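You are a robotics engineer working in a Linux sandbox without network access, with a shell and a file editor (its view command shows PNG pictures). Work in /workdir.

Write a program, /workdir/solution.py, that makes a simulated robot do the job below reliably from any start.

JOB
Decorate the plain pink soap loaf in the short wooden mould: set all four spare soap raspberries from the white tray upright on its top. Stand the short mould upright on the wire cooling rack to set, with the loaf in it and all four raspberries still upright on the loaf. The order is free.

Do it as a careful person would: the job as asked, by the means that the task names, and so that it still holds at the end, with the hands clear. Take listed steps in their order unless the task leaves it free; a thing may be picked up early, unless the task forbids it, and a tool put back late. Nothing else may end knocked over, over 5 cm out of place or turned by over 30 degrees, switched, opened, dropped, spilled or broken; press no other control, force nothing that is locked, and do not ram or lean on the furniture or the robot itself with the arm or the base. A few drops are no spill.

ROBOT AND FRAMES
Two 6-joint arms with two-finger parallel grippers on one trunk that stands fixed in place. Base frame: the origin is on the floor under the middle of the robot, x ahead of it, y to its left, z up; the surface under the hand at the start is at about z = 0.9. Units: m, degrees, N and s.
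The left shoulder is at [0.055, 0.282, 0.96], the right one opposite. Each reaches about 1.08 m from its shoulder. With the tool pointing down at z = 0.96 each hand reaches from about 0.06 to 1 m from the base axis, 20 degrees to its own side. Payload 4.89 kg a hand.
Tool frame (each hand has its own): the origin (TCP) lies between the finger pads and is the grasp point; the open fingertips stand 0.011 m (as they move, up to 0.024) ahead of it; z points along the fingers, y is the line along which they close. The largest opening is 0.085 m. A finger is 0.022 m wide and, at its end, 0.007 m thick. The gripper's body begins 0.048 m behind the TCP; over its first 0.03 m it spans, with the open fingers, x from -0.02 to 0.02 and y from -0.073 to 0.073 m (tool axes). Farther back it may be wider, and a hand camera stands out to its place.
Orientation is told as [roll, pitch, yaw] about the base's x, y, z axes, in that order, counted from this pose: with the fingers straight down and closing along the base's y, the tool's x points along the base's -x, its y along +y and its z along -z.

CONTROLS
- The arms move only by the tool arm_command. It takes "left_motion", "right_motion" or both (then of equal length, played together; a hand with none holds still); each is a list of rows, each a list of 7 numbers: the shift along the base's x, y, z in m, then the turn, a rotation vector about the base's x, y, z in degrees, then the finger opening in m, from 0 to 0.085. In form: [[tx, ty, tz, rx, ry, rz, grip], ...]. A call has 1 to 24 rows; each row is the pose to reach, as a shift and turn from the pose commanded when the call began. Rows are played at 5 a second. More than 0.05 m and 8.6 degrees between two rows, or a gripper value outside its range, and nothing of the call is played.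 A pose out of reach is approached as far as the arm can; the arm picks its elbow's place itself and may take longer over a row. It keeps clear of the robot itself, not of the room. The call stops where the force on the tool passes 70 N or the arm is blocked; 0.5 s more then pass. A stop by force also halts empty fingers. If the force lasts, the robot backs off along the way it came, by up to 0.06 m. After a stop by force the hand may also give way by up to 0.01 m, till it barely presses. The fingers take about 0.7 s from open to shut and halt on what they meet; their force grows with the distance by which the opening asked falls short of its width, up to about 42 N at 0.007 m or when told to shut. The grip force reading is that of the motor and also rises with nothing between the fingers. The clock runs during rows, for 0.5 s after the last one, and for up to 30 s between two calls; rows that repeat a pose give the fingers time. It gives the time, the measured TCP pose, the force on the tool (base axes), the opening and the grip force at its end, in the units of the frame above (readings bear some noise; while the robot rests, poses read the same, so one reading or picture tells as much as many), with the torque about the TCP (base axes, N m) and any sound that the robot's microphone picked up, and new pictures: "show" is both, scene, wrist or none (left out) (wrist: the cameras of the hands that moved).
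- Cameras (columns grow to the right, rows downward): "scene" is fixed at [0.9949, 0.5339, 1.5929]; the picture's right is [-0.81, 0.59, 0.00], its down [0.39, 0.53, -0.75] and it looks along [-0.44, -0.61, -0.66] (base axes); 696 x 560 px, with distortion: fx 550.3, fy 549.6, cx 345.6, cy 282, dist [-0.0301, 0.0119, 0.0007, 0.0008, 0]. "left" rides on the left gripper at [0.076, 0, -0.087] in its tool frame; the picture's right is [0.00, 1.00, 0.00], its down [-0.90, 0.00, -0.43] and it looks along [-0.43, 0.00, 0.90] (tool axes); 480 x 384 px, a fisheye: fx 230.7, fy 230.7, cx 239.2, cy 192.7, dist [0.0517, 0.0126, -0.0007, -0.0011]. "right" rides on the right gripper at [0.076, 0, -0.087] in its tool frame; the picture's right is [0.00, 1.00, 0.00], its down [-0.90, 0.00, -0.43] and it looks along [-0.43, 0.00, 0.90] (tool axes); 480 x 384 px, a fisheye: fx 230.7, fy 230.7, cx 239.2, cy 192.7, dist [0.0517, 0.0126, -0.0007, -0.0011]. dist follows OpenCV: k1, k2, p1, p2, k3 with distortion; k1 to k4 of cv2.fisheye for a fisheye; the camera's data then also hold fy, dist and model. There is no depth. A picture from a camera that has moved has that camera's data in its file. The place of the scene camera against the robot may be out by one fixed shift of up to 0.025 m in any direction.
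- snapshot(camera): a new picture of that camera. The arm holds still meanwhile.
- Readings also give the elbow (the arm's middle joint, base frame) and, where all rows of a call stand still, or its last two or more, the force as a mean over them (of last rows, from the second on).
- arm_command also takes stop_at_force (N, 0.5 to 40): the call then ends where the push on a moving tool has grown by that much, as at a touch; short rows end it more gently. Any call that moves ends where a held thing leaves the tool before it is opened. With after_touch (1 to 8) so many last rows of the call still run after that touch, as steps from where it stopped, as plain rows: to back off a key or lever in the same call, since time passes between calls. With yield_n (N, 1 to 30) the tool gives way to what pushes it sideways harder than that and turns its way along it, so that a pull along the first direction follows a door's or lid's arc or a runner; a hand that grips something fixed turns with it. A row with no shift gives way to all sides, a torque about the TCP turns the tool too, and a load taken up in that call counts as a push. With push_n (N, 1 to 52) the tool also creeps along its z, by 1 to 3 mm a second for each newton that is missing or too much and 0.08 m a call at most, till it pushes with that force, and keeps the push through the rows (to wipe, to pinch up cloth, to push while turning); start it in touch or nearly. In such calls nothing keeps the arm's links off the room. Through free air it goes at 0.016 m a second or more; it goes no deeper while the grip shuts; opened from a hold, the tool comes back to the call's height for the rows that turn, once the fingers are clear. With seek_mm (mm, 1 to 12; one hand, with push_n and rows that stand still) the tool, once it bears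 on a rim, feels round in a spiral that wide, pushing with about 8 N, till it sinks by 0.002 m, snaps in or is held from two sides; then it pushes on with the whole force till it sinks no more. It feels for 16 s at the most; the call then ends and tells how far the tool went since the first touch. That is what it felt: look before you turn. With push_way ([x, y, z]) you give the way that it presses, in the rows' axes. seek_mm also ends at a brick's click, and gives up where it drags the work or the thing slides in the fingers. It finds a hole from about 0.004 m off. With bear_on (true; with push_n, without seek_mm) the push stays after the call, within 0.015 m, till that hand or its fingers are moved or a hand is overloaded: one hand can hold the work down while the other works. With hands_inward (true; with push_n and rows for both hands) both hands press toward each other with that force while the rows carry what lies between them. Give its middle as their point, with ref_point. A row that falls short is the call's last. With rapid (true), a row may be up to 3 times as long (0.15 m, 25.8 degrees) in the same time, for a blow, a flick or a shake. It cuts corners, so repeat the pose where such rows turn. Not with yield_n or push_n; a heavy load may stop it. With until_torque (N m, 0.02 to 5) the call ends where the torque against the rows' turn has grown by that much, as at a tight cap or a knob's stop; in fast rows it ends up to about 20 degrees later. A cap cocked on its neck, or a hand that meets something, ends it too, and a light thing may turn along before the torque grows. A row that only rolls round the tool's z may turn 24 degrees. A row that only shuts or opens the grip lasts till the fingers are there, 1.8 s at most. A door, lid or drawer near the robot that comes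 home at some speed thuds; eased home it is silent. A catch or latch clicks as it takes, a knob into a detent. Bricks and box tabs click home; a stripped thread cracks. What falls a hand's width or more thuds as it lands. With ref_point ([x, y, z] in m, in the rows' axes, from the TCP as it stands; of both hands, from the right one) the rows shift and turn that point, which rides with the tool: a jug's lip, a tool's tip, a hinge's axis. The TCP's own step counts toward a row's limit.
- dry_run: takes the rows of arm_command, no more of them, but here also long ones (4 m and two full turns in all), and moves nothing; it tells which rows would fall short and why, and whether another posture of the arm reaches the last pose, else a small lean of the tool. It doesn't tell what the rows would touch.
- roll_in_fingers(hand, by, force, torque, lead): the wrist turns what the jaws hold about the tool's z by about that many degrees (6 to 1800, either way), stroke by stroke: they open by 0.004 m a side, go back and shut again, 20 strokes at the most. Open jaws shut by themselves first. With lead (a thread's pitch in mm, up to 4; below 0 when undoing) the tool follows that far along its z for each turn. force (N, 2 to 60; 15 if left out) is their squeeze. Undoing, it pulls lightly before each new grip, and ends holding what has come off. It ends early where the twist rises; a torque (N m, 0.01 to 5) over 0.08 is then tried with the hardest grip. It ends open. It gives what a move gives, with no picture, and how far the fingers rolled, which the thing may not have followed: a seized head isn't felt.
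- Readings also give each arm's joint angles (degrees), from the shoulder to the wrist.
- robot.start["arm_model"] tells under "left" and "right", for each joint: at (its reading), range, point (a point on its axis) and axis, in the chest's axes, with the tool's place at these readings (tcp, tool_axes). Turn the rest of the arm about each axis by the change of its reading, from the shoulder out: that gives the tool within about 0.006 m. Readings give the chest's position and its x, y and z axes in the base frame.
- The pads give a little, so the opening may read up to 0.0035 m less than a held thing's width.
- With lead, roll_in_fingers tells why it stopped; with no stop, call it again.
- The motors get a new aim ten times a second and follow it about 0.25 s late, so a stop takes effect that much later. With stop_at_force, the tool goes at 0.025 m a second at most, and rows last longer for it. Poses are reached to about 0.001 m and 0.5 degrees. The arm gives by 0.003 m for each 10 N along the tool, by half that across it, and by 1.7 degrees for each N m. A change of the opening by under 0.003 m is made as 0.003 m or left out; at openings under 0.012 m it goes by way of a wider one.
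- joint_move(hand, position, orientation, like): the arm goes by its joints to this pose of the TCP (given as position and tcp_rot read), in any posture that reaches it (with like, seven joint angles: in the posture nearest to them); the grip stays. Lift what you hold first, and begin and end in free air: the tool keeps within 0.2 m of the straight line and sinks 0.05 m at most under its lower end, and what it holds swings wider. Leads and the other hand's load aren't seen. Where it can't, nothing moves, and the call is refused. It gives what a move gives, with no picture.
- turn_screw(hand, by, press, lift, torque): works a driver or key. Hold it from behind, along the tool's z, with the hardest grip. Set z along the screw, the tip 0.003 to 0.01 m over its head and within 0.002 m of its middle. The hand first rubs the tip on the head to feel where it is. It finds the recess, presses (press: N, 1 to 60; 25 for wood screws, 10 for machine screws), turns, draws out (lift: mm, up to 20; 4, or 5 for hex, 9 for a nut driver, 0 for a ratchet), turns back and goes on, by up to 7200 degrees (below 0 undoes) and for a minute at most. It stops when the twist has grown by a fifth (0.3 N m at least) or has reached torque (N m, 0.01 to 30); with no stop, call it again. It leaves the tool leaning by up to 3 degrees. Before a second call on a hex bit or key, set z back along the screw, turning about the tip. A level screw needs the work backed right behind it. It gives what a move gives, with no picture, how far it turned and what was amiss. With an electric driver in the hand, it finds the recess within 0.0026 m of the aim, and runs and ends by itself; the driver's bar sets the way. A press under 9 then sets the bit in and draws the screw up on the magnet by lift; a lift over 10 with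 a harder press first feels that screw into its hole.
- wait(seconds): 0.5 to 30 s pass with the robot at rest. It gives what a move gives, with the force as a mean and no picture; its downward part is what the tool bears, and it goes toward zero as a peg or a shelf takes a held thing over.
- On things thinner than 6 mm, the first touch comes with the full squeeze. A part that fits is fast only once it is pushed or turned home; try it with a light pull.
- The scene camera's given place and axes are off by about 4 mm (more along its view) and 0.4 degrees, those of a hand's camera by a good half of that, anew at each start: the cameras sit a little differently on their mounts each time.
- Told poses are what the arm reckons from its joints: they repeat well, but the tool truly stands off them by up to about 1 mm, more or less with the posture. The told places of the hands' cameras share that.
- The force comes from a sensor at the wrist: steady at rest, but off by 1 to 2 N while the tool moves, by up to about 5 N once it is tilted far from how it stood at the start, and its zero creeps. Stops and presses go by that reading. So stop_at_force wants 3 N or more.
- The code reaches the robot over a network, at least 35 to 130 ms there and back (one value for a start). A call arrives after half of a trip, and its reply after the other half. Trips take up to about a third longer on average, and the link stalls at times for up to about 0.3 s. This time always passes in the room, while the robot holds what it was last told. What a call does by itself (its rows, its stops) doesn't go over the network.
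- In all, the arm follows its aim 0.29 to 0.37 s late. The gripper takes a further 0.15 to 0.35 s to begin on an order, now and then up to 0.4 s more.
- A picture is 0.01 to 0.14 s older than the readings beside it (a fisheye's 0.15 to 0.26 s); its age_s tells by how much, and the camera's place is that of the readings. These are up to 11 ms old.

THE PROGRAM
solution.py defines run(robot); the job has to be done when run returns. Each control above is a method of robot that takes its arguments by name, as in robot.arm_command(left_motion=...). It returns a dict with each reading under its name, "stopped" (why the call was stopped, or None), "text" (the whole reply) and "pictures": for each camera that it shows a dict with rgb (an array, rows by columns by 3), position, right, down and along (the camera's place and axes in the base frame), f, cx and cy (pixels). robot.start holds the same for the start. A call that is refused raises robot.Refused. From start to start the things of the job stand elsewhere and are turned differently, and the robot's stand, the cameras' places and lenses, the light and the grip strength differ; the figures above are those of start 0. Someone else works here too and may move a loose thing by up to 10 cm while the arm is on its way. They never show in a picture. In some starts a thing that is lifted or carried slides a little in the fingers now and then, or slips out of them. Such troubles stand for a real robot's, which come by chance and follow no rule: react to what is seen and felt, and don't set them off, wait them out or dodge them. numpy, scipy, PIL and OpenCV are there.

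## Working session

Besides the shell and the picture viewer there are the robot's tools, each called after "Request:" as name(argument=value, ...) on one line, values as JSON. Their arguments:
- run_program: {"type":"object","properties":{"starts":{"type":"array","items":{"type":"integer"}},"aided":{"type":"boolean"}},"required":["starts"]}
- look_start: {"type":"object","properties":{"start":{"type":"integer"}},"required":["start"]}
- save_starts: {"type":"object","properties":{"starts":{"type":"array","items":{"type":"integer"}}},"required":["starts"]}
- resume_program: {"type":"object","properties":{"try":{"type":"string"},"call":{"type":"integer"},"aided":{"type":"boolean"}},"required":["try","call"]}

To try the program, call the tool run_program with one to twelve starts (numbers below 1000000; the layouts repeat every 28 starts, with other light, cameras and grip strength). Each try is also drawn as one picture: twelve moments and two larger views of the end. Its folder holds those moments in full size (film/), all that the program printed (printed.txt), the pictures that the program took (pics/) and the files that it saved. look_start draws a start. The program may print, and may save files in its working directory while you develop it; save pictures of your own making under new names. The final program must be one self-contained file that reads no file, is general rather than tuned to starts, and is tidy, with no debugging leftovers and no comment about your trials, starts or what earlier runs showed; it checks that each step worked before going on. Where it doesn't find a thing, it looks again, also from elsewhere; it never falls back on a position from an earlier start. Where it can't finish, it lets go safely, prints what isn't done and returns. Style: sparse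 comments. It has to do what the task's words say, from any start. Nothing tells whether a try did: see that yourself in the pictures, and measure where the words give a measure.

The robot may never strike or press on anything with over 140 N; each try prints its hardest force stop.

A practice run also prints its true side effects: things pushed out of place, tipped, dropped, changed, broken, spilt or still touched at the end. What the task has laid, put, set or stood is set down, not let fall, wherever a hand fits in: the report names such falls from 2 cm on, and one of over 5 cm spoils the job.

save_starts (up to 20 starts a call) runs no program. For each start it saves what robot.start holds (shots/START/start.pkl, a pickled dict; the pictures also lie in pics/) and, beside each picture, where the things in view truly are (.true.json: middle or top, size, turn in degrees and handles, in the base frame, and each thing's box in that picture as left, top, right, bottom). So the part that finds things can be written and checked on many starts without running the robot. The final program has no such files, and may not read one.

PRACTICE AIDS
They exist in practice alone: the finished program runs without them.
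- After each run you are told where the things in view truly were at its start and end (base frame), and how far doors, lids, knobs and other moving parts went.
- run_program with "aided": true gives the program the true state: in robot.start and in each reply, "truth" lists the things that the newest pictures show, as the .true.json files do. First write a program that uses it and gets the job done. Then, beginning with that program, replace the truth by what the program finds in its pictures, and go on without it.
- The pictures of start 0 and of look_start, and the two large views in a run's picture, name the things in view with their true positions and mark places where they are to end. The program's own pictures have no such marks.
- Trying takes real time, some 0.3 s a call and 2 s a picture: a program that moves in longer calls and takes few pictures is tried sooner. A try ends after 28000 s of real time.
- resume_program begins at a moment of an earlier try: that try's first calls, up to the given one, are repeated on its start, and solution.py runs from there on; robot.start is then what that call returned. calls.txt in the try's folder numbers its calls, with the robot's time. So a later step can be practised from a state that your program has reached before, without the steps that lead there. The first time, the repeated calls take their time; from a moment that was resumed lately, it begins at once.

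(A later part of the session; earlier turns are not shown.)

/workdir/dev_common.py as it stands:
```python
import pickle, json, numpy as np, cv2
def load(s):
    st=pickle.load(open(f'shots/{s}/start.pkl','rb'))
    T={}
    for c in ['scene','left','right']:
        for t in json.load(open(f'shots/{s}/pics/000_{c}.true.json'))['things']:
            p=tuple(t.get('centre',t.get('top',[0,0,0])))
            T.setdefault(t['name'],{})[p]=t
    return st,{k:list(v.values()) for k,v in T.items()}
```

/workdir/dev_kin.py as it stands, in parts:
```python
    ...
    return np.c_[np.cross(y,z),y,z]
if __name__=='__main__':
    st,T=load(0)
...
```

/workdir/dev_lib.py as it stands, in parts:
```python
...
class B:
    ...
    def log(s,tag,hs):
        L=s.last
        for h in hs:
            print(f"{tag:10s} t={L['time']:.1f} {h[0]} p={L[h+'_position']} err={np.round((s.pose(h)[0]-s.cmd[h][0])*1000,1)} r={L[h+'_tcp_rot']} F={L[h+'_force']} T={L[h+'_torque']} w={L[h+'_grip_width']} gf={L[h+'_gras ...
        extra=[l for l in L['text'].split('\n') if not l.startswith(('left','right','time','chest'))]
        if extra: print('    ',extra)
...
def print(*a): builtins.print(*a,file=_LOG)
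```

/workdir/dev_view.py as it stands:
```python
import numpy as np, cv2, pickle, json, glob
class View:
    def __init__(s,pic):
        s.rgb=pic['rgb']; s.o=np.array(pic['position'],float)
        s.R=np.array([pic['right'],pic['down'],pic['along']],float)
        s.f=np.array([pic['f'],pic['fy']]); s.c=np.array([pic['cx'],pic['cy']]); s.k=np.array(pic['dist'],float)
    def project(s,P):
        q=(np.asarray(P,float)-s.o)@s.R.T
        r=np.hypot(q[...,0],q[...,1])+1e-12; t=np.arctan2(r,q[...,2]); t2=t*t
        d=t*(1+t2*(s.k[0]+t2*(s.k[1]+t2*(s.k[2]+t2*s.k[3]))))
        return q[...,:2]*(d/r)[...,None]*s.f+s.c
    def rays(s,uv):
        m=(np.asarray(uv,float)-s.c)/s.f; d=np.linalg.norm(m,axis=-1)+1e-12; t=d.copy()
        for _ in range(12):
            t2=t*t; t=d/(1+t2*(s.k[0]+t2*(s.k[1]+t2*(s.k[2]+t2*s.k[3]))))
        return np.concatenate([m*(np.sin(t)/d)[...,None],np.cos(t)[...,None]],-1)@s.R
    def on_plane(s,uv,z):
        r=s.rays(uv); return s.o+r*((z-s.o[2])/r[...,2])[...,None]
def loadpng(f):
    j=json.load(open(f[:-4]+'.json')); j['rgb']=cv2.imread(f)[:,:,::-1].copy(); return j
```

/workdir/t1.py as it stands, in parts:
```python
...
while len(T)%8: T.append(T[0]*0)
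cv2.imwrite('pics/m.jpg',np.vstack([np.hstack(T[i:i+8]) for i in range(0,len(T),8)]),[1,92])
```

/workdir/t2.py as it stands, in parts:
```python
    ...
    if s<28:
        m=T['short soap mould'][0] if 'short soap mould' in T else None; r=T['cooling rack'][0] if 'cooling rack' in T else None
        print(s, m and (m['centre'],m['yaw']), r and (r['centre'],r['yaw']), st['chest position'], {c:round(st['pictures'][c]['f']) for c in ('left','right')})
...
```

```bash
cd /workdir && cat > dev_data.py <<'E'
import pickle,glob,json,numpy as np
from dev_common import load
def T2(tr):
    T={}
    for t in tr or []: T.setdefault(t['name'],[]).append(t)
    return T
def sets():
    """yields (name, hand, picture, truth, first picture of that hand)"""
    for s in range(40):
        st,T=load(s)
        for h in ('left','right'): yield f's{s}',h,st['pictures'][h],T,st['pictures'][h]
    for d in sorted(glob.glob('runs/008_*')):
        s=int(d.split('start')[1]); st,T0=load(s)
        for f in sorted(glob.glob(d+'/k*.pkl')):
            p=pickle.load(open(f,'rb')); h=f[:-4].split('_')[-1]
            T=dict(T0); T.update(T2(p['truth']))
            yield f's{s}:'+f.split('/')[-1][:-4],h,p,T,st['pictures'][h]
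E
cat > t3.py <<'E'
from dev_view import *; from dev_data import *
def white(p):
    im=cv2.blur(p['rgb'].astype(np.float32),(5,5))[10:210:3,40:440:3].reshape(-1,3)
    g=im.mean(1); im=im[g>=np.percentile(g,60)]
    m=np.median(im/im.mean(1)[:,None],0); return m, np.median(im.mean(1))
rows={k:[] for k in ('loaf','wood','berry','table','finger')}
for n,h,p,T,p0 in sets():
    v=View(p); w,_=white(p0); _,lev=white(p)
    im=cv2.GaussianBlur(p['rgb'].astype(np.float32),(0,0),0.8)/w+6
    a=np.log(im[...,0]/im[...,1]); b=np.log(im[...,1]/im[...,2]); g=im.mean(2)/lev
    def samp(P,k):
        uv=v.project(P).round().astype(int); ok=(uv[:,0]>30)&(uv[:,0]<450)&(uv[:,1]>5)&(uv[:,1]<205)
        if ok.mean()<0.5: return
        u=uv[ok]; A=a[u[:,1],u[:,0]];B=b[u[:,1],u[:,0]];G=g[u[:,1],u[:,0]]
        rows[k].append((n,h,*np.percentile(A,[3,50,97]),*np.percentile(B,[3,50,97]),*np.percentile(G,[3,50,97])))
    rng=np.random.default_rng(0)
    if 'short soap mould' in T:
        c=np.array(T['short soap mould'][0]['centre'])
        samp(np.c_[c[0]+rng.uniform(-.07,.07,300),c[1]+rng.uniform(-.022,.022,300),np.full(300,.956)],'loaf')
        if v.o[0]<c[0]-0.15: samp(np.c_[np.full(100,c[0]-0.1),c[1]-0.007+rng.uniform(-.03,.03,100),rng.uniform(.915,.95,100)],'wood')
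    if 'near' in n or 'tray_l' in n or 'top' in n:
        for t in T['spare soap raspberry']: samp(np.array(t['centre'])+rng.uniform(-.002,.002,(50,3)),'berry')
    if 'embed tray' in T:
        c=np.array(T['embed tray'][0]['centre']); samp(np.c_[c[0]+rng.uniform(-.1,.1,300),c[1]+rng.uniform(.08,.15,300),np.full(300,.9)],'table')
np.set_printoptions(precision=2,suppress=True,linewidth=150)
for k,r in rows.items():
    if not r: continue
    M=np.array([x[2:] for x in r]); print(k,len(r)); print(' min',M.min(0)); print(' med',np.median(M,0)); print(' max',M.max(0))
E
python t3.py
```

```text
loaf 12
 min [0.21 0.27 0.35 0.06 0.07 0.1  0.75 0.81 0.88]
 med [0.22 0.29 0.36 0.06 0.08 0.1  0.79 0.84 0.92]
 max [0.24 0.31 0.38 0.07 0.09 0.11 0.83 0.89 0.95]
wood 10
 min [0.07 0.1  0.12 0.18 0.32 0.35 0.35 0.4  0.44]
 med [0.09 0.11 0.13 0.28 0.36 0.41 0.38 0.42 0.47]
 max [0.14 0.14 0.15 0.54 0.57 0.61 0.44 0.48 0.54]
berry 74
 min [ 0.01  0.1   0.54 -0.05 -0.02 -0.01  0.22  0.25  0.31]
 med [ 0.79  0.86  0.94 -0.01  0.01  0.03  0.3   0.34  0.38]
 max [0.86 0.98 1.15 0.02 0.04 0.07 0.38 0.61 0.73]
table 32
 min [-0.02 -0.01  0.   -0.01 -0.01 -0.    0.68  0.9   0.94]
 med [-0.01 -0.    0.   -0.01  0.    0.01  0.95  1.02  1.09]
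 max [-0.    0.    0.01 -0.    0.    0.01  1.06  1.15  1.21]
```

```bash
cd /workdir && cat > per.py <<'E'
import cv2
import numpy as np
from scipy.optimize import least_squares
from scipy.spatial.transform import Rotation as Rot

TABLE = 0.9
RACK, RACK_TOP = np.array([0.40, 0.26]), TABLE + 0.018
MOULD, MOULD_HEIGHT, WALL = np.array([0.20, 0.10]), 0.062, 0.009
LOAF, LOAF_HEIGHT = np.array([0.179, 0.080]), 0.056
TRAY, TRAY_FLOOR, TRAY_RIM = np.array([0.162, 0.122]), TABLE + 0.002, TABLE + 0.010
BERRY_RADIUS, BERRY_HEIGHT = 0.0095, 0.017


def axes(yaw):
    c, s = np.cos(np.radians(yaw)), np.sin(np.radians(yaw))
    return np.array([[c, s], [-s, c]])


def wrap(angle, period):
    return (angle + period / 2) % period - period / 2


def lift(xy, z):
    xy = np.asarray(xy, float)
    return np.concatenate([xy[..., :2], np.full(xy.shape[:-1] + (1,), z)], -1)


def grid(centre, half, step):
    g = np.arange(-half, half + step / 2, step)
    return np.stack(np.meshgrid(g, g, indexing="ij"), -1) + np.asarray(centre)[:2]


class Box:
    """A rectangle on the table: middle, yaw of its long side, size and the height it stands on."""

    def __init__(self, xy, yaw, size, z=TABLE):
        self.xy, self.yaw, self.size, self.z = np.array(xy[:2], float), yaw, size, z

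    def local(self, points):
        return (np.asarray(points)[..., :2] - self.xy) @ axes(self.yaw).T

    def world(self, points):
        return np.asarray(points) @ axes(self.yaw) + self.xy

    def outside(self, points):
        return (np.abs(self.local(points)) - self.size / 2).max(-1)

    def outline(self, grow=0.0, n=12):
        t, one = np.linspace(-1, 1, n, endpoint=False), np.ones(n)
        unit = np.vstack([np.c_[t, -one], np.c_[one, t], np.c_[-t, one], np.c_[-one, -t]])
        return self.world(unit * (self.size / 2 + grow))


class View:
    """A hand camera's picture with its geometry and colour measures."""

    def __init__(self, picture, white, mount=np.zeros(6)):
        self.picture = picture
        self.focal = np.array([picture["f"], picture["fy"]])
        self.centre = np.array([picture["cx"], picture["cy"]])
        self.remount(mount)
        rgb = cv2.GaussianBlur(picture["rgb"].astype(np.float32), (0, 0), 0.7) / np.float32(white) + 6
        self.red = np.log(rgb[..., 0] / rgb[..., 1])
        self.yellow = np.log(rgb[..., 1] / rgb[..., 2])
        self.light = np.log(rgb.mean(2))
        v, u = np.indices(self.red.shape)
        low = v > self.centre[1] + 0.03 * self.focal[1]
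        dark = self.light < np.percentile(self.light[~low], 75) - 1.0
        fingers = cv2.dilate((low & dark & (self.red < 0.3)).astype(np.uint8), np.ones((11, 11))) > 0
        self.valid = ~fingers & (np.hypot(u - self.centre[0], v - self.centre[1]) < 1.1 * self.focal[0])
        self.valid[:2] = self.valid[:, :2] = self.valid[:, -2:] = self.valid[int(self.centre[1] + 0.4 * self.focal[1]):] = False

    def remount(self, mount):
        told = np.array([self.picture[k] for k in ("right", "down", "along")], float)
        self.origin = np.array(self.picture["position"], float) + mount[:3] @ told
        self.axes = Rot.from_rotvec(mount[3:]).as_matrix() @ told

    def bend(self, angle):
        return 1 + np.polyval([*self.picture["dist"][::-1], 0], angle ** 2)

    def project(self, points):
        q = (np.asarray(points, float) - self.origin) @ self.axes.T
        radius = np.hypot(q[..., 0], q[..., 1]) + 1e-12
        angle = np.minimum(np.arctan2(radius, q[..., 2]), 1.6)
        return q[..., :2] * (angle * self.bend(angle) / radius)[..., None] * self.focal + self.centre

    def rays(self, pixels):
        m = (np.asarray(pixels, float) - self.centre) / self.focal
        angle = radius = np.linalg.norm(m, axis=-1) + 1e-12
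        for _ in range(10):
            angle = radius / self.bend(angle)
        return np.concatenate([m * (np.sin(angle) / radius)[..., None], np.cos(angle)[..., None]], -1) @ self.axes

    def meet(self, rays, z):
        return self.origin + rays * ((z - self.origin[2]) / np.minimum(rays[..., 2], -0.02))[..., None]

    def sample(self, image, points):
        pixels = self.project(points).astype(np.float32)
        flat = pixels.reshape(-1, pixels.shape[-2], 2)
        return cv2.remap(image.astype(np.float32), flat, None, cv2.INTER_LINEAR).reshape(pixels.shape[:-1])

    def sees(self, points):
        return self.sample(self.valid, points) > 0.99

    def blobs(self, mask, least):
        found, _ = cv2.findContours((mask & self.valid).astype(np.uint8), cv2.RETR_EXTERNAL, cv2.CHAIN_APPROX_NONE)
        inner = cv2.erode(self.valid.astype(np.uint8), np.ones((3, 3))) > 0
        return [(c[:, 0], inner[c[:, 0, 1], c[:, 0, 0]]) for c in found if cv2.contourArea(c) >= least]


def white_of(picture):
    rgb = cv2.blur(picture["rgb"].astype(np.float32), (5, 5))[10:200:3, 40:-40:3].reshape(-1, 3) + 1
    rgb = rgb[rgb.mean(1) >= np.percentile(rgb.mean(1), 60)]
    return np.median(rgb / rgb.mean(1)[:, None], 0)


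def find_mould(view, dbg=False):
    """Fits the pink loaf's outline, as far as the mould's rim leaves it in sight."""
    best = None
    for contour, free in view.blobs((view.red - view.yellow > 0.09) & (view.red > 0.12), 250):
        rays = view.rays(contour)
        middle, sides, yaw = cv2.minAreaRect(view.meet(rays, TABLE + LOAF_HEIGHT)[:, :2].astype(np.float32))
        if free.mean() < 0.6 or not (0.1 < max(sides) < 0.27 and 0.05 < min(sides) < 0.13):
            continue
        rays = rays[free]

        def misfit(p):
            loaf = Box(p[:2], p[3], LOAF).outside(view.meet(rays, p[2] + LOAF_HEIGHT))
            rim = Box(p[:2], p[3], MOULD - 2 * WALL).outside(view.meet(rays, p[2] + MOULD_HEIGHT))
            return np.r_[np.maximum(loaf, rim) + p[4], 0.05 * (p[2] - TABLE), p[4] - 0.001]

        guess = [*middle, TABLE, yaw + 90 * (sides[1] > sides[0]), 0.001]
        fit = least_squares(misfit, guess, loss="soft_l1", f_scale=0.001, x_scale=[1, 1, 1, 500, 1])
        mould = Box(fit.x[:2], wrap(fit.x[3], 180), MOULD, fit.x[2])
        rim = lift(mould.outline(-WALL / 2), mould.z + MOULD_HEIGHT)
        mould.seen = view.sees(rim).mean()
        wood = (view.sample(view.yellow, rim) > 0.25)[view.sees(rim)].sum() / len(rim)
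        error = np.percentile(np.abs(fit.fun), 70)
        if dbg: print('   ',np.round(fit.x,4),round(mould.seen,2),round(wood,2),round(error,4))
        if wood > max(0.45, 0.75 * mould.seen) and error < 0.003 and abs(mould.z - TABLE) < 0.04:
            if best is None or mould.seen > best.seen:
                best = mould
    return best
E
cat > t4.py <<'E'
from per import *; from dev_data import *
for n,h,p,T,p0 in sets():
    v=View(p,white_of(p0)); m=find_mould(v)
    t=T.get('short soap mould',[None])[0]
    if m is None:
        if ':' in n and h=='left': print(n,None)
        continue
    print(n,h,np.round((np.r_[m.xy,m.z+.031]-t['centre'])*1000,1),round(m.yaw-t['yaw'],1),round(m.seen,2))
E
python t4.py
```

```text
s10:k001_survey_left left [ 4.1 -2.5 -2.9] -0.0 1.0
s10:k003_tray_left None
s10:k004_near_left None
s10:k005_near_left None
s10:k006_top_left None
s10:k007_side_left left [ 3.9 -1.7 -1.5] 0.3 0.9
s15:k001_survey_left left [ 1.8 -1.9 -0.9] -0.0 1.0
s15:k003_tray_left None
s15:k004_near_left None
s15:k005_near_left None
s15:k006_top_left None
s15:k007_side_left left [ 0.1 -0.4  1.3] 0.2 0.92
s18:k001_survey_left left [ 3.9 -1.7 -5.4] -0.1 1.0
s18:k003_tray_left None
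s18:k004_near_left None
s18:k005_near_left None
s18:k006_top_left None
s18:k007_side_left left [ 0.4 -2.9 -0.4] 0.5 0.94
s21:k001_survey_left left [ 5.4  1.3 -8.2] 0.1 1.0
s21:k003_tray_left None
s21:k004_near_left None
s21:k005_near_left None
s21:k006_top_left None
s21:k007_side_left left [-1.6 -1.5 -0.9] 0.3 0.85
s4:k001_survey_left left [-0.8  1.1 -2.6] -0.0 1.0
s4:k003_tray_left None
s4:k004_near_left None
s4:k005_near_left None
s4:k006_top_left None
s4:k007_side_left left [-0.5 -3.1  4.5] 0.2 0.98
s8:k001_survey_left left [ 3.9  1.3 -0.5] -0.0 1.0
s8:k003_tray_left None
s8:k004_near_left None
s8:k005_near_left None
s8:k006_top_left None
s8:k007_side_left left [-1.6 -0.3  0.9] 0.2 0.92
```

```bash
cd /workdir && cat > rack.py <<'E'
from per import *
def wire_map(views, cells, step, hidden=None):
    """Per cell of the rack's plane: +1 where fine wires are seen, -1 where none are, 0 where it is unseen."""
    total = weight = 0
    for view in views:
        points = lift(cells, RACK_TOP)
        fine = np.abs(cv2.GaussianBlur(view.light, (0, 0), 0.6) - cv2.GaussianBlur(view.light, (0, 0), 1.8))
        seen = view.sees(points)
        energy = cv2.blur(view.sample(fine, points), (5, 5))
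        total=energy*seen
    return total
if __name__=='__main__':
    from dev_data import *
    ims=[]
    for n,h,p,T,p0 in sets():
        if h!='right' or not(':' in n and 'survey' in n or ':' not in n and int(n[1:])<18): continue
        v=View(p,white_of(p0)); step=0.003; cells=grid((0.42,-0.15),0.36,step)
        e=wire_map([v],cells,step)
        im=cv2.applyColorMap(np.clip(np.log(e+1e-5)*60+400,0,255).astype(np.uint8),cv2.COLORMAP_JET)
        t=T['cooling rack'][0]; o=(Box(t['centre'],t['yaw'],RACK).outline(n=1)-cells[0,0])/step
        cv2.polylines(im,[o[:,::-1].round().astype(np.int32)],True,(255,255,255),1)
        cv2.putText(im,n[:4],(2,12),0,.45,(255,255,255),1); ims.append(im)
    cv2.imwrite('pics/m.jpg',np.vstack([np.hstack(ims[i:i+6]) for i in range(0,24,6)]))
E
python rack.py
```

```text
(no output)
```

View /workdir/pics/m.jpg

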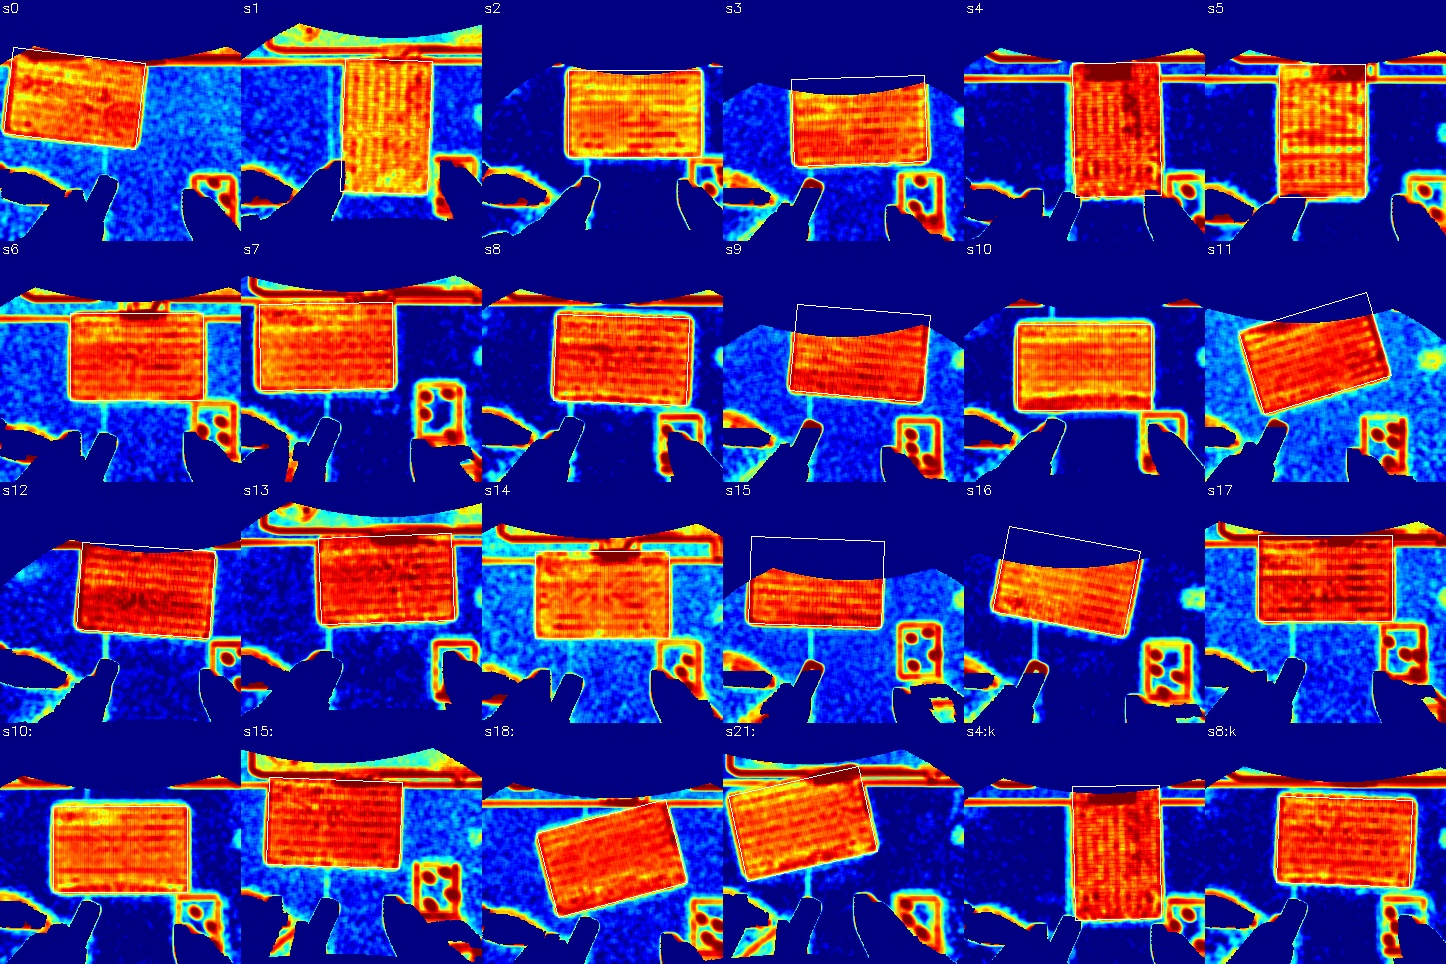

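```bash
cd /workdir && cat >> per.py <<'E'


def best_box(score, cells, size, band, yaws):
    """Places a rectangle on a map of cell scores; band(image, width, height) rates it at every place."""
    step, middle = cells[1, 0, 0] - cells[0, 0, 0], (len(cells) - 1) / 2
    best = None
    for yaw in yaws:
        turn = axes(yaw).T[::-1, ::-1]
        warp = np.c_[turn, middle - turn @ [middle, middle]]
        turned = cv2.warpAffine(score.astype(np.float32), warp, score.shape, flags=cv2.INTER_LINEAR | cv2.WARP_INVERSE_MAP)
        rating = band(turned, size / step)
        at = np.unravel_index(rating.argmax(), rating.shape)
        if best is None or rating[at] > best[0]:
            best = rating[at], (np.array(at) - middle) * step @ axes(yaw) + cells.mean((0, 1)), yaw
    return Box(best[1], wrap(best[2], 180), size)


def block(image, size):
    rows, columns = np.round(np.asarray(size) / 2).astype(int) * 2 + 1
    return cv2.boxFilter(image, -1, (int(columns), int(rows)), normalize=False, borderType=cv2.BORDER_CONSTANT)


def find_rack(views, dbg=False):
    """Looks for a rack-sized patch of fine grey lines."""
    cells = grid((0.5, -0.05), 0.6, 0.004)
    points, votes, count = lift(cells, RACK_TOP), 0, 0
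    for view in views:
        lines = np.abs(cv2.GaussianBlur(view.light, (0, 0), 0.6) - cv2.GaussianBlur(view.light, (0, 0), 1.8))
        tint = cv2.blur(np.abs(view.red) + np.abs(view.yellow), (3, 3)) > 0.25
        near = np.linalg.norm(points - view.origin, axis=-1) < 1.8 * (view.origin[2] - RACK_TOP)
        seen = view.sees(points) & near & (view.sample(cv2.dilate(tint.astype(np.uint8), np.ones((5, 5))), points) == 0)
        energy = cv2.morphologyEx(cv2.blur(view.sample(lines, points), (3, 3)), cv2.MORPH_OPEN, np.ones((9, 9)))
        votes, count = votes + seen * np.clip(2 * np.log((energy + 1e-5) / 0.009), -1, 1), count + seen
    score = votes / np.maximum(count, 1)

    def rate(image, size):
        return cv2.GaussianBlur(2 * block(image, size + 2) - block(image, size + 12), (0, 0), 1.5)

    rack = best_box(score, cells, RACK, rate, np.arange(0, 180, 4))
    rack = best_box(score, cells, RACK, rate, rack.yaw + np.arange(-3, 3.1, 0.5))
    inside = (rack.outside(cells) < -0.01) & (count > 0)
    rack.seen = np.any([view.sees(lift(rack.outline(0.01), RACK_TOP)) for view in views], 0).mean()
    rack.z = RACK_TOP
    if dbg: print('   ',inside.sum()*16e-6/RACK.prod(), score[inside].mean(), end='')
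    return rack if inside.sum() * 0.004 ** 2 > 0.3 * RACK.prod() and score[inside].mean() > 0.7 else None
E
cat > t5.py <<'E'
from per import *; from dev_data import *
import time
for n,h,p,T,p0 in sets():
    if h!='right' and 'side' not in n: continue
    v=View(p,white_of(p0)); t0=time.time(); m=find_rack([v],0)
    t=T.get('cooling rack',[None])[0]
    if m is None: print(n,None); continue
    print(n,h,np.round((m.xy-t['centre'][:2])*1000),round(wrap(m.yaw-t['yaw'],180),1),round(m.seen,2),round(time.time()-t0,2))
E
python t5.py
```

```text
s0 right [3. 1.] 0.5 0.77 0.11
s1 right [-4. -1.] 0.5 0.94 0.08
s2 right [ 4. -2.] 0.0 0.81 0.1
s3 right [5. 0.] 0.0 0.69 0.1
s4 right [0. 0.] 1.0 0.73 0.09
s5 right [1. 1.] 0.0 0.75 0.08
s6 right [-3.  2.] 0.0 1.0 0.1
s7 right [ 1. -3.] -1.0 1.0 0.1
s8 right [-5.  3.] -1.0 1.0 0.09
s9 right [ 9. -2.] 0.5 0.65 0.09
s10 right [-2. -0.] 0.0 1.0 0.09
s11 right [ 7. -3.] -1.5 0.75 0.1
s12 right [ 6. -0.] 0.0 0.77 0.09
s13 right [ 3. -0.] 0.5 1.0 0.1
s14 right [-2.  4.] 0.0 1.0 0.09
s15 right [ 8. -4.] 0.5 0.52 0.09
s16 right [5. 3.] -1.0 0.65 0.09
s17 right [-0. -0.] 0.0 0.79 0.09
s18 right [1. 1.] -0.5 0.9 0.1
s19 right [-2. -0.] 0.0 0.98 0.1
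s20 right [ 1. -2.] -1.0 1.0 0.1
s21 right [-1. -2.] -0.5 0.69 0.1
s22 right [-0. -2.] 0.0 1.0 0.11
s23 right [2. 1.] 0.0 1.0 0.1
s24 right [ 0. -4.] 1.0 1.0 0.1
s25 right [ 2. -0.] 0.0 0.88 0.1
s26 right [2. 3.] 0.0 0.77 0.09
s27 right [-5. -3.] 1.0 0.96 0.08
s28 right [ 5. -4.] 1.0 0.5 0.1
s29 right [ 3. -4.] -1.0 0.65 0.09
s30 right [-0. -2.] 0.0 0.98 0.11
s31 right [ 5. -0.] 0.5 0.73 0.1
s32 right [-0. -2.] -1.0 0.96 0.08
s33 right [-3.  1.] 0.0 0.71 0.08
s34 right [1. 2.] 0.0 0.9 0.1
s35 right [5. 1.] -1.0 0.85 0.09
s36 right [-0.  1.] 0.0 1.0 0.1
s37 right [ 4. -5.] 0.5 0.75 0.1
s38 right [ 2. -0.] 0.0 0.83 0.11
s39 right [ 5. -2.] -0.5 0.77 0.11
s10:k000_survey_right right [-2. -0.] 0.0 1.0 0.11
s10:k002_tray_right right [-4. -1.] 1.0 1.0 0.1
s10:k007_side_left None
s15:k000_survey_right right [ 1. -1.] -0.5 1.0 0.1
s15:k002_tray_right right [ 3. -2.] 0.0 0.85 0.1
s15:k007_side_left None
s18:k000_survey_right right [ 2. -3.] -0.5 1.0 0.11
s18:k002_tray_right right [ 2. -3.] -0.5 0.96 0.11
s18:k007_side_left None
s21:k000_survey_right right [-5. -3.] -0.5 1.0 0.11
s21:k002_tray_right right [-2. -2.] -2.0 0.81 0.11
s21:k007_side_left None
s4:k000_survey_right right [0. 0.] 1.0 0.69 0.09
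s4:k002_tray_right right [ 4. -2.] -1.0 0.77 0.09
s4:k007_side_left None
s8:k000_survey_right right [-5.  2.] -0.5 1.0 0.1
s8:k002_tray_right right [-1.  6.] -1.0 0.94 0.1
s8:k007_side_left None
```

```bash
cd /workdir && cat >> per.py <<'E'


def across(ray):
    side = np.cross(ray, [0.6, 0.8, 0.05])
    side /= np.linalg.norm(side)
    return np.array([side, np.cross(ray, side)])


def fan(n):
    angle = np.arange(n) * 2 * np.pi / n
    return np.c_[np.cos(angle), np.sin(angle)]


class Spot:
    """A raspberry in one picture: its outline, and its middle if it rests at the given height."""

    def __init__(self, view, pixel, edge, floor):
        self.view, self.pixel, self.edge, self.floor = view, pixel, edge, floor

    @property
    def point(self):
        return self.view.meet(self.view.rays(self.pixel), self.floor + BERRY_MIDDLE)


BERRY_MIDDLE = 0.0075


def trace(view, pixel, floor):
    radii, ways = np.arange(0, 0.0166, 0.0005), fan(32)
    for _ in range(2):
        ray = view.rays(pixel)
        middle, plane = view.meet(ray, floor + BERRY_MIDDLE), across(ray)
        points = middle + (ways @ plane)[:, None] * radii[:, None]
        red = view.sample(view.red, points)
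        inner, outer = np.median(red[:, :12]), np.median(red[:, -4:])
        above = red - (outer + 0.35 * (inner - outer))
        last = len(radii) - 1 - np.argmax(above[:, ::-1] > 0, 1)
        good = np.flatnonzero((last > 8) & (last < len(radii) - 5) & view.sees(points)[:, :26].all(1))
        if len(good) < 16 or inner < 0.6 or inner - outer < 0.3:
            return None
        a, b = above[good, last[good]], above[good, last[good] + 1]
        edge = ways[good] * (radii[last[good]] + 0.0005 * a / (a - b))[:, None]
        circle = least_squares(lambda p: np.linalg.norm(edge - p[:2], axis=1) - p[2], [0, 0, BERRY_RADIUS],
                               loss="soft_l1", f_scale=0.0005)
        pixel = view.project(middle + circle.x[:2] @ plane)
    spot = Spot(view, pixel, view.project(middle + edge @ plane), floor)
    spot.radius, spot.whole = circle.x[2], len(good) / len(ways)
    return spot if 0.8 < spot.radius / BERRY_RADIUS < 1.25 else None


def find_berries(view, floor_at):
    mask = cv2.morphologyEx(((view.red > 0.56) & (view.yellow < 0.25) & view.valid).astype(np.uint8), cv2.MORPH_CLOSE, np.ones((3, 3)))
    depth = cv2.GaussianBlur(cv2.distanceTransform(mask, cv2.DIST_L2, 5), (0, 0), 0.8)
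    peaks = np.argwhere((depth >= cv2.dilate(depth, np.ones((5, 5)))) & (depth > 1.8))
    spots = []
    for v, u in sorted(peaks, key=lambda p: -depth[tuple(p)]):
        ray = view.rays([u, v])
        if ray[2] > -0.25:
            continue
        floor = floor_at(view, ray)
        point = view.meet(ray, floor + BERRY_MIDDLE)
        size = depth[v, u] / view.focal[0] * np.linalg.norm(point - view.origin) / BERRY_RADIUS
        spot = trace(view, np.array([u, v], float), floor) if 0.45 < size < 1.4 else None
        if spot and all(np.linalg.norm(spot.point - other.point) > 0.01 for other in spots):
            spots.append(spot)
    return spots


def calibrate(groups):
    """Finds how the camera sits on its mount from things of known height seen in several pictures."""
    def misfit(mount):
        gaps = [mount / np.repeat([0.003, 0.006], 3)]
        for group in groups:
            for spot in group:
                spot.view.remount(mount)
            points = np.array([spot.point[:2] for spot in group])
            gaps.append((points - points.mean(0)).ravel() / 0.0004)
        return np.concatenate(gaps)

    fit = least_squares(misfit, np.zeros(6), loss="soft_l1", x_scale=0.003)
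    misfit(fit.x)
    return fit.x


def find_tray(views, around, half=0.16, dbg=False):
    """Fits the tray's thin bright rim."""
    cells = grid(around, half, 0.001)
    points, total, count = lift(cells, TRAY_RIM), 0, 0
    for view in views:
        ridge = cv2.morphologyEx(view.sample(view.light, points), cv2.MORPH_TOPHAT, np.ones((7, 7)))
        plain = view.sample(cv2.dilate(np.abs(view.red) + np.abs(view.yellow), np.ones((3, 3))), points) < 0.2
        seen = view.sees(points) & plain
        total, count = total + seen * np.minimum(ridge, 0.15), count + seen
    score = cv2.GaussianBlur((total / np.maximum(count, 1)).astype(np.float32), (0, 0), 0.8)

    def rate(image, size):
        return block(image, size) - block(image, size - 4)

    tray = best_box(score, cells, TRAY, rate, np.arange(0, 180, 2))
    tray = best_box(score, cells, TRAY, rate, tray.yaw + np.arange(-1.5, 1.6, 0.25))
    at = np.round((tray.outline(-0.001, 40) - cells[0, 0]) / 0.001).astype(int).clip(0, len(cells) - 1)
    tray.support = (score[at[:, 0], at[:, 1]] > 0.03).mean()
    if dbg: return tray, score, cells
    return tray if tray.support > 0.5 else None
E
cat > t6.py <<'E'
from per import *; from dev_data import *
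import time
np.set_printoptions(precision=1,suppress=True,linewidth=170)
D={}
for n,h,p,T,p0 in sets():
    if ':' in n and h=='left': D.setdefault(n.split(':')[0],[]).append((n,View(p,white_of(p0)),T))
ims=[]
for s,L in D.items():
    S=[]
    for n,v,T in L:
        t0=time.time(); sp=find_berries(v,lambda v,r:TRAY_FLOOR); P=np.array([t['centre'] for t in T['spare soap raspberry']])
        for x in sp: x.true=P[np.linalg.norm(P-x.point,axis=1).argmin()]
        S.append(sp)
    use=[x for sp in S[1:5] for x in sp]; G={}
    for x in use: G.setdefault(tuple(x.true),[]).append(x)
    before=[[ (x.point-x.true)[:2]*1000 for x in sp] for sp in S]
    m=calibrate([g for g in G.values() if len(g)>1]); print(s,'mount',m[:3]*1000,np.degrees(m[3:])*10)
    for (n,v,T),sp,b in zip(L,S,before):
        v.remount(m)
        print('  ',n[-14:],len(sp),np.mean(b,0) if b else '', '->',np.array([(x.point-x.true)[:2]*1000 for x in sp]).ravel(),'r',np.array([x.radius*1000 for x in sp]))
    t=L[1][2]['embed tray'][0]
    for k in (1,2,3):
        t0=time.time(); tr,sc,cells=find_tray([L[k][1]],np.array(t['centre'])+[0.03,0.02,0],dbg=True)
        print('   tray',(tr.xy-t['centre'][:2])*1000,round(wrap(tr.yaw-t['yaw']-90,180),1),round(tr.support,2),round(time.time()-t0,2))
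        ims.append(np.clip(sc*1700,0,255).astype(np.uint8))
cv2.imwrite('pics/m.jpg',np.vstack([np.hstack(ims[i:i+6]) for i in range(0,18,6)]))
E
python t6.py
```

```text
s10 mount [ 1.9  0.6 -1.7] [-0.5  0.3 -0. ]
   01_survey_left 2 [ 2.7 -1.7] -> [ 1.7 -0.   1.8 -0.5] r [9.1 9.3]
   k003_tray_left 4 [ 1.3 -2.1] -> [ 1.3 -0.2  1.3 -0.3  1.6 -0.2  1.4 -0.5] r [9.2 9.2 9.4 9.3]
   k004_near_left 3 [ 1.3 -2.7] -> [ 1.4 -0.3  1.4 -0.   1.1 -0.7] r [9.7 9.6 9.6]
   k005_near_left 1 [ 3.1 -1.1] -> [ 1.2 -0.5] r [9.7]
   :k006_top_left 2 [ 3.7 -0.3] -> [ 1.2 -0.4  1.3 -0.4] r [9.5 9.6]
   k007_side_left 2 [ 5.5 -0.7] -> [ 2.6 -1.2  2.8 -0.4] r [9.5 8.9]
   tray [ 2. -0.] 0.0 0.37 0.11
   tray [ 2. -0.] 0.0 0.32 0.09
   tray [ -30. -121.] 0.0 0.49 0.1
s15 mount [ 1.   0.4 -3.2] [-0.9 -0.7 -0.4]
   01_survey_left 1 [ 1.  -0.6] -> [-1.3  0.3] r [9.1]
   k003_tray_left 4 [-0.2 -1.3] -> [-1.3  0.3 -1.2  0.2 -1.1  0.2 -1.2  0. ] r [9.3 9.1 9.2 8.9]
   k004_near_left 1 [-1.3 -1. ] -> [-1.   0.2] r [9.3]
   k005_near_left 3 [-0.7  0.6] -> [-1.3  0.3 -1.2  0.4 -1.   0. ] r [9.4 9.3 9.3]
   :k006_top_left 4 [-0.9  1.8] -> [-1.1  0.  -1.5  0.4 -1.1  0.  -1.2  0.3] r [9.4 9.3 9.4 9.3]
   k007_side_left 3 [ 1.4 -0.1] -> [-3.5 -0.8 -2.1 -0.5 -2.8 -1. ] r [9.1 8.7 8.8]
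   tray [-1. -0.] 0.0 0.32 0.1
   tray [ 0. -0.] 0.0 0.19 0.09
   tray [-1. -0.] 0.0 0.45 0.09
s18 mount [-1.8  1.  -3.9] [-0.2 -6.2 -0.7]
   01_survey_left 2 [1.5 0. ] -> [ 0.1  0.8 -0.1  0.7] r [8.5 8.5]
   k003_tray_left 4 [-0.4 -0.3] -> [-0.4  0.5 -0.6  0.7 -0.3  0.9 -0.4  0.7] r [9.  8.8 9.  8.6]
   k004_near_left 1 [-1.5  0.9] -> [-0.4  0.9] r [9.4]
   k005_near_left 2 [-0.9 -0.8] -> [-0.3  0.3 -0.   0.9] r [9.3 9.1]
   :k006_top_left 4 [-1.6  0.8] -> [-0.4  0.6 -0.6  0.7 -0.5  1.  -0.4  0.9] r [9.2 9.4 9.2 9.3]
   k007_side_left 4 [ 3. -2.] -> [-2.  -1.3 -2.1 -1.8 -2.9 -1.9 -3.5 -3.1] r [8.5 8.4 8.4 8.4]
   tray [-0.  1.] 0.0 0.51 0.1
   tray [-0.  2.] 0.0 0.36 0.09
   tray [-1.  2.] 0.0 0.32 0.09
s21 mount [-1.1 -1.5 -3.4] [ 4.1  0.1 -0.4]
   01_survey_left 2 [1.2 2.8] -> [0.1 1.3 0.3 1.5] r [8.9 8.9]
   k003_tray_left 4 [-0.1  2.4] -> [-0.7  0.8 -0.5  1.  -0.6  0.9 -0.4  1.2] r [9.7 8.9 8.9 8.8]
   k004_near_left 3 [3.9 3. ] -> [-0.4  0.8  7.8  2.2 -0.5  0.7] r [9.7 9.4 9.3]
   k005_near_left 4 [-0.7  2. ] -> [-0.1  0.9 -0.4  1.  -0.4  1.1 -0.5  1.4] r [9.5 9.3 9.7 9.4]
   :k006_top_left 4 [-0.8  3.4] -> [-0.   1.2 -0.6  1.3 -0.4  1.2 -0.3  1. ] r [9.5 9.3 9.5 9.7]
   k007_side_left 4 [-0.4 -0.9] -> [-0.5  0.  -1.1 -0.6 -1.8 -0.2 -1.8 -1.1] r [8.7 8.8 8.8 9.1]
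   tray [-0.  1.] 0.0 0.49 0.09
   tray [-0.  1.] 0.0 0.49 0.09
   tray [-0.  2.] 0.0 0.51 0.09
s4 mount [-3.1  2.3  0.6] [ 1.4 -1.9 -2.1]
   01_survey_left 2 [-2.5  2.5] -> [0.6 1.  0.3 1. ] r [8.4 9. ]
   k003_tray_left 4 [-3.   1.3] -> [-0.3 -0.9 -0.1 -0.4  0.3 -1.   0.4 -0.4] r [9.1 8.9 9.  8.7]
   k004_near_left 4 [-2.5  2.1] -> [ 0.1  0.1 -0.2 -0.6  0.4 -0.4  0.3 -0.9] r [9.5 9.7 9.3 9.5]
   k005_near_left 4 [-2.1 -3.4] -> [ 0.2 -0.7 -0.  -0.7 -0.2 -0.2  0.4 -0.4] r [9.6 9.7 9.3 9.5]
   :k006_top_left 2 [-1.8 -3.1] -> [ 0.4 -0.5  0.1 -0.4] r [9.3 9.4]
   k007_side_left 4 [-1.5 -5.1] -> [ 1.2 -0.2  0.7 -0.9  0.7 -0.9  0.9  0. ] r [8.5 8.7 8.8 8.3]
   tray [-20.5 -20.3] 89.2 0.32 0.09
   tray [-10.  -1.] 0.0 0.27 0.09
   tray [-0. -0.] 0.0 0.21 0.09
s8 mount [-3.8 -0.7 -0.1] [-1.9 -4.6 -0.5]
   01_survey_left 2 [2.1 1.8] -> [0.7 0.8 0.8 0.4] r [8.6 9.1]
   k003_tray_left 4 [2.4 1.5] -> [ 1.  -0.3  0.6  0.1  0.9  0.1  0.8 -0.3] r [9.4 8.9 8.7 8.9]
   k004_near_left 2 [2.  2.6] -> [0.8 0.1 0.7 0.2] r [9.6 9.3]
   k005_near_left 2 [-1.5  1.1] -> [ 1.  -0.2  0.9 -0.1] r [9.7 9.4]
   :k006_top_left 4 [-1.9  1.1] -> [ 0.6 -0.1  0.7 -0.1  0.7  0.   0.9  0.1] r [9.8 9.6 9.5 9.5]
   k007_side_left 4 [-1.1  0.2] -> [-0.7 -1.4 -1.4 -2.2 -3.  -2.9 -1.6 -1.8] r [8.5 8.7 9.  8.5]
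   tray [ 1. -0.] 0.0 0.38 0.09
   tray [2. 1.] 0.0 0.36 0.09
   tray [1. 1.] 0.0 0.34 0.09
```

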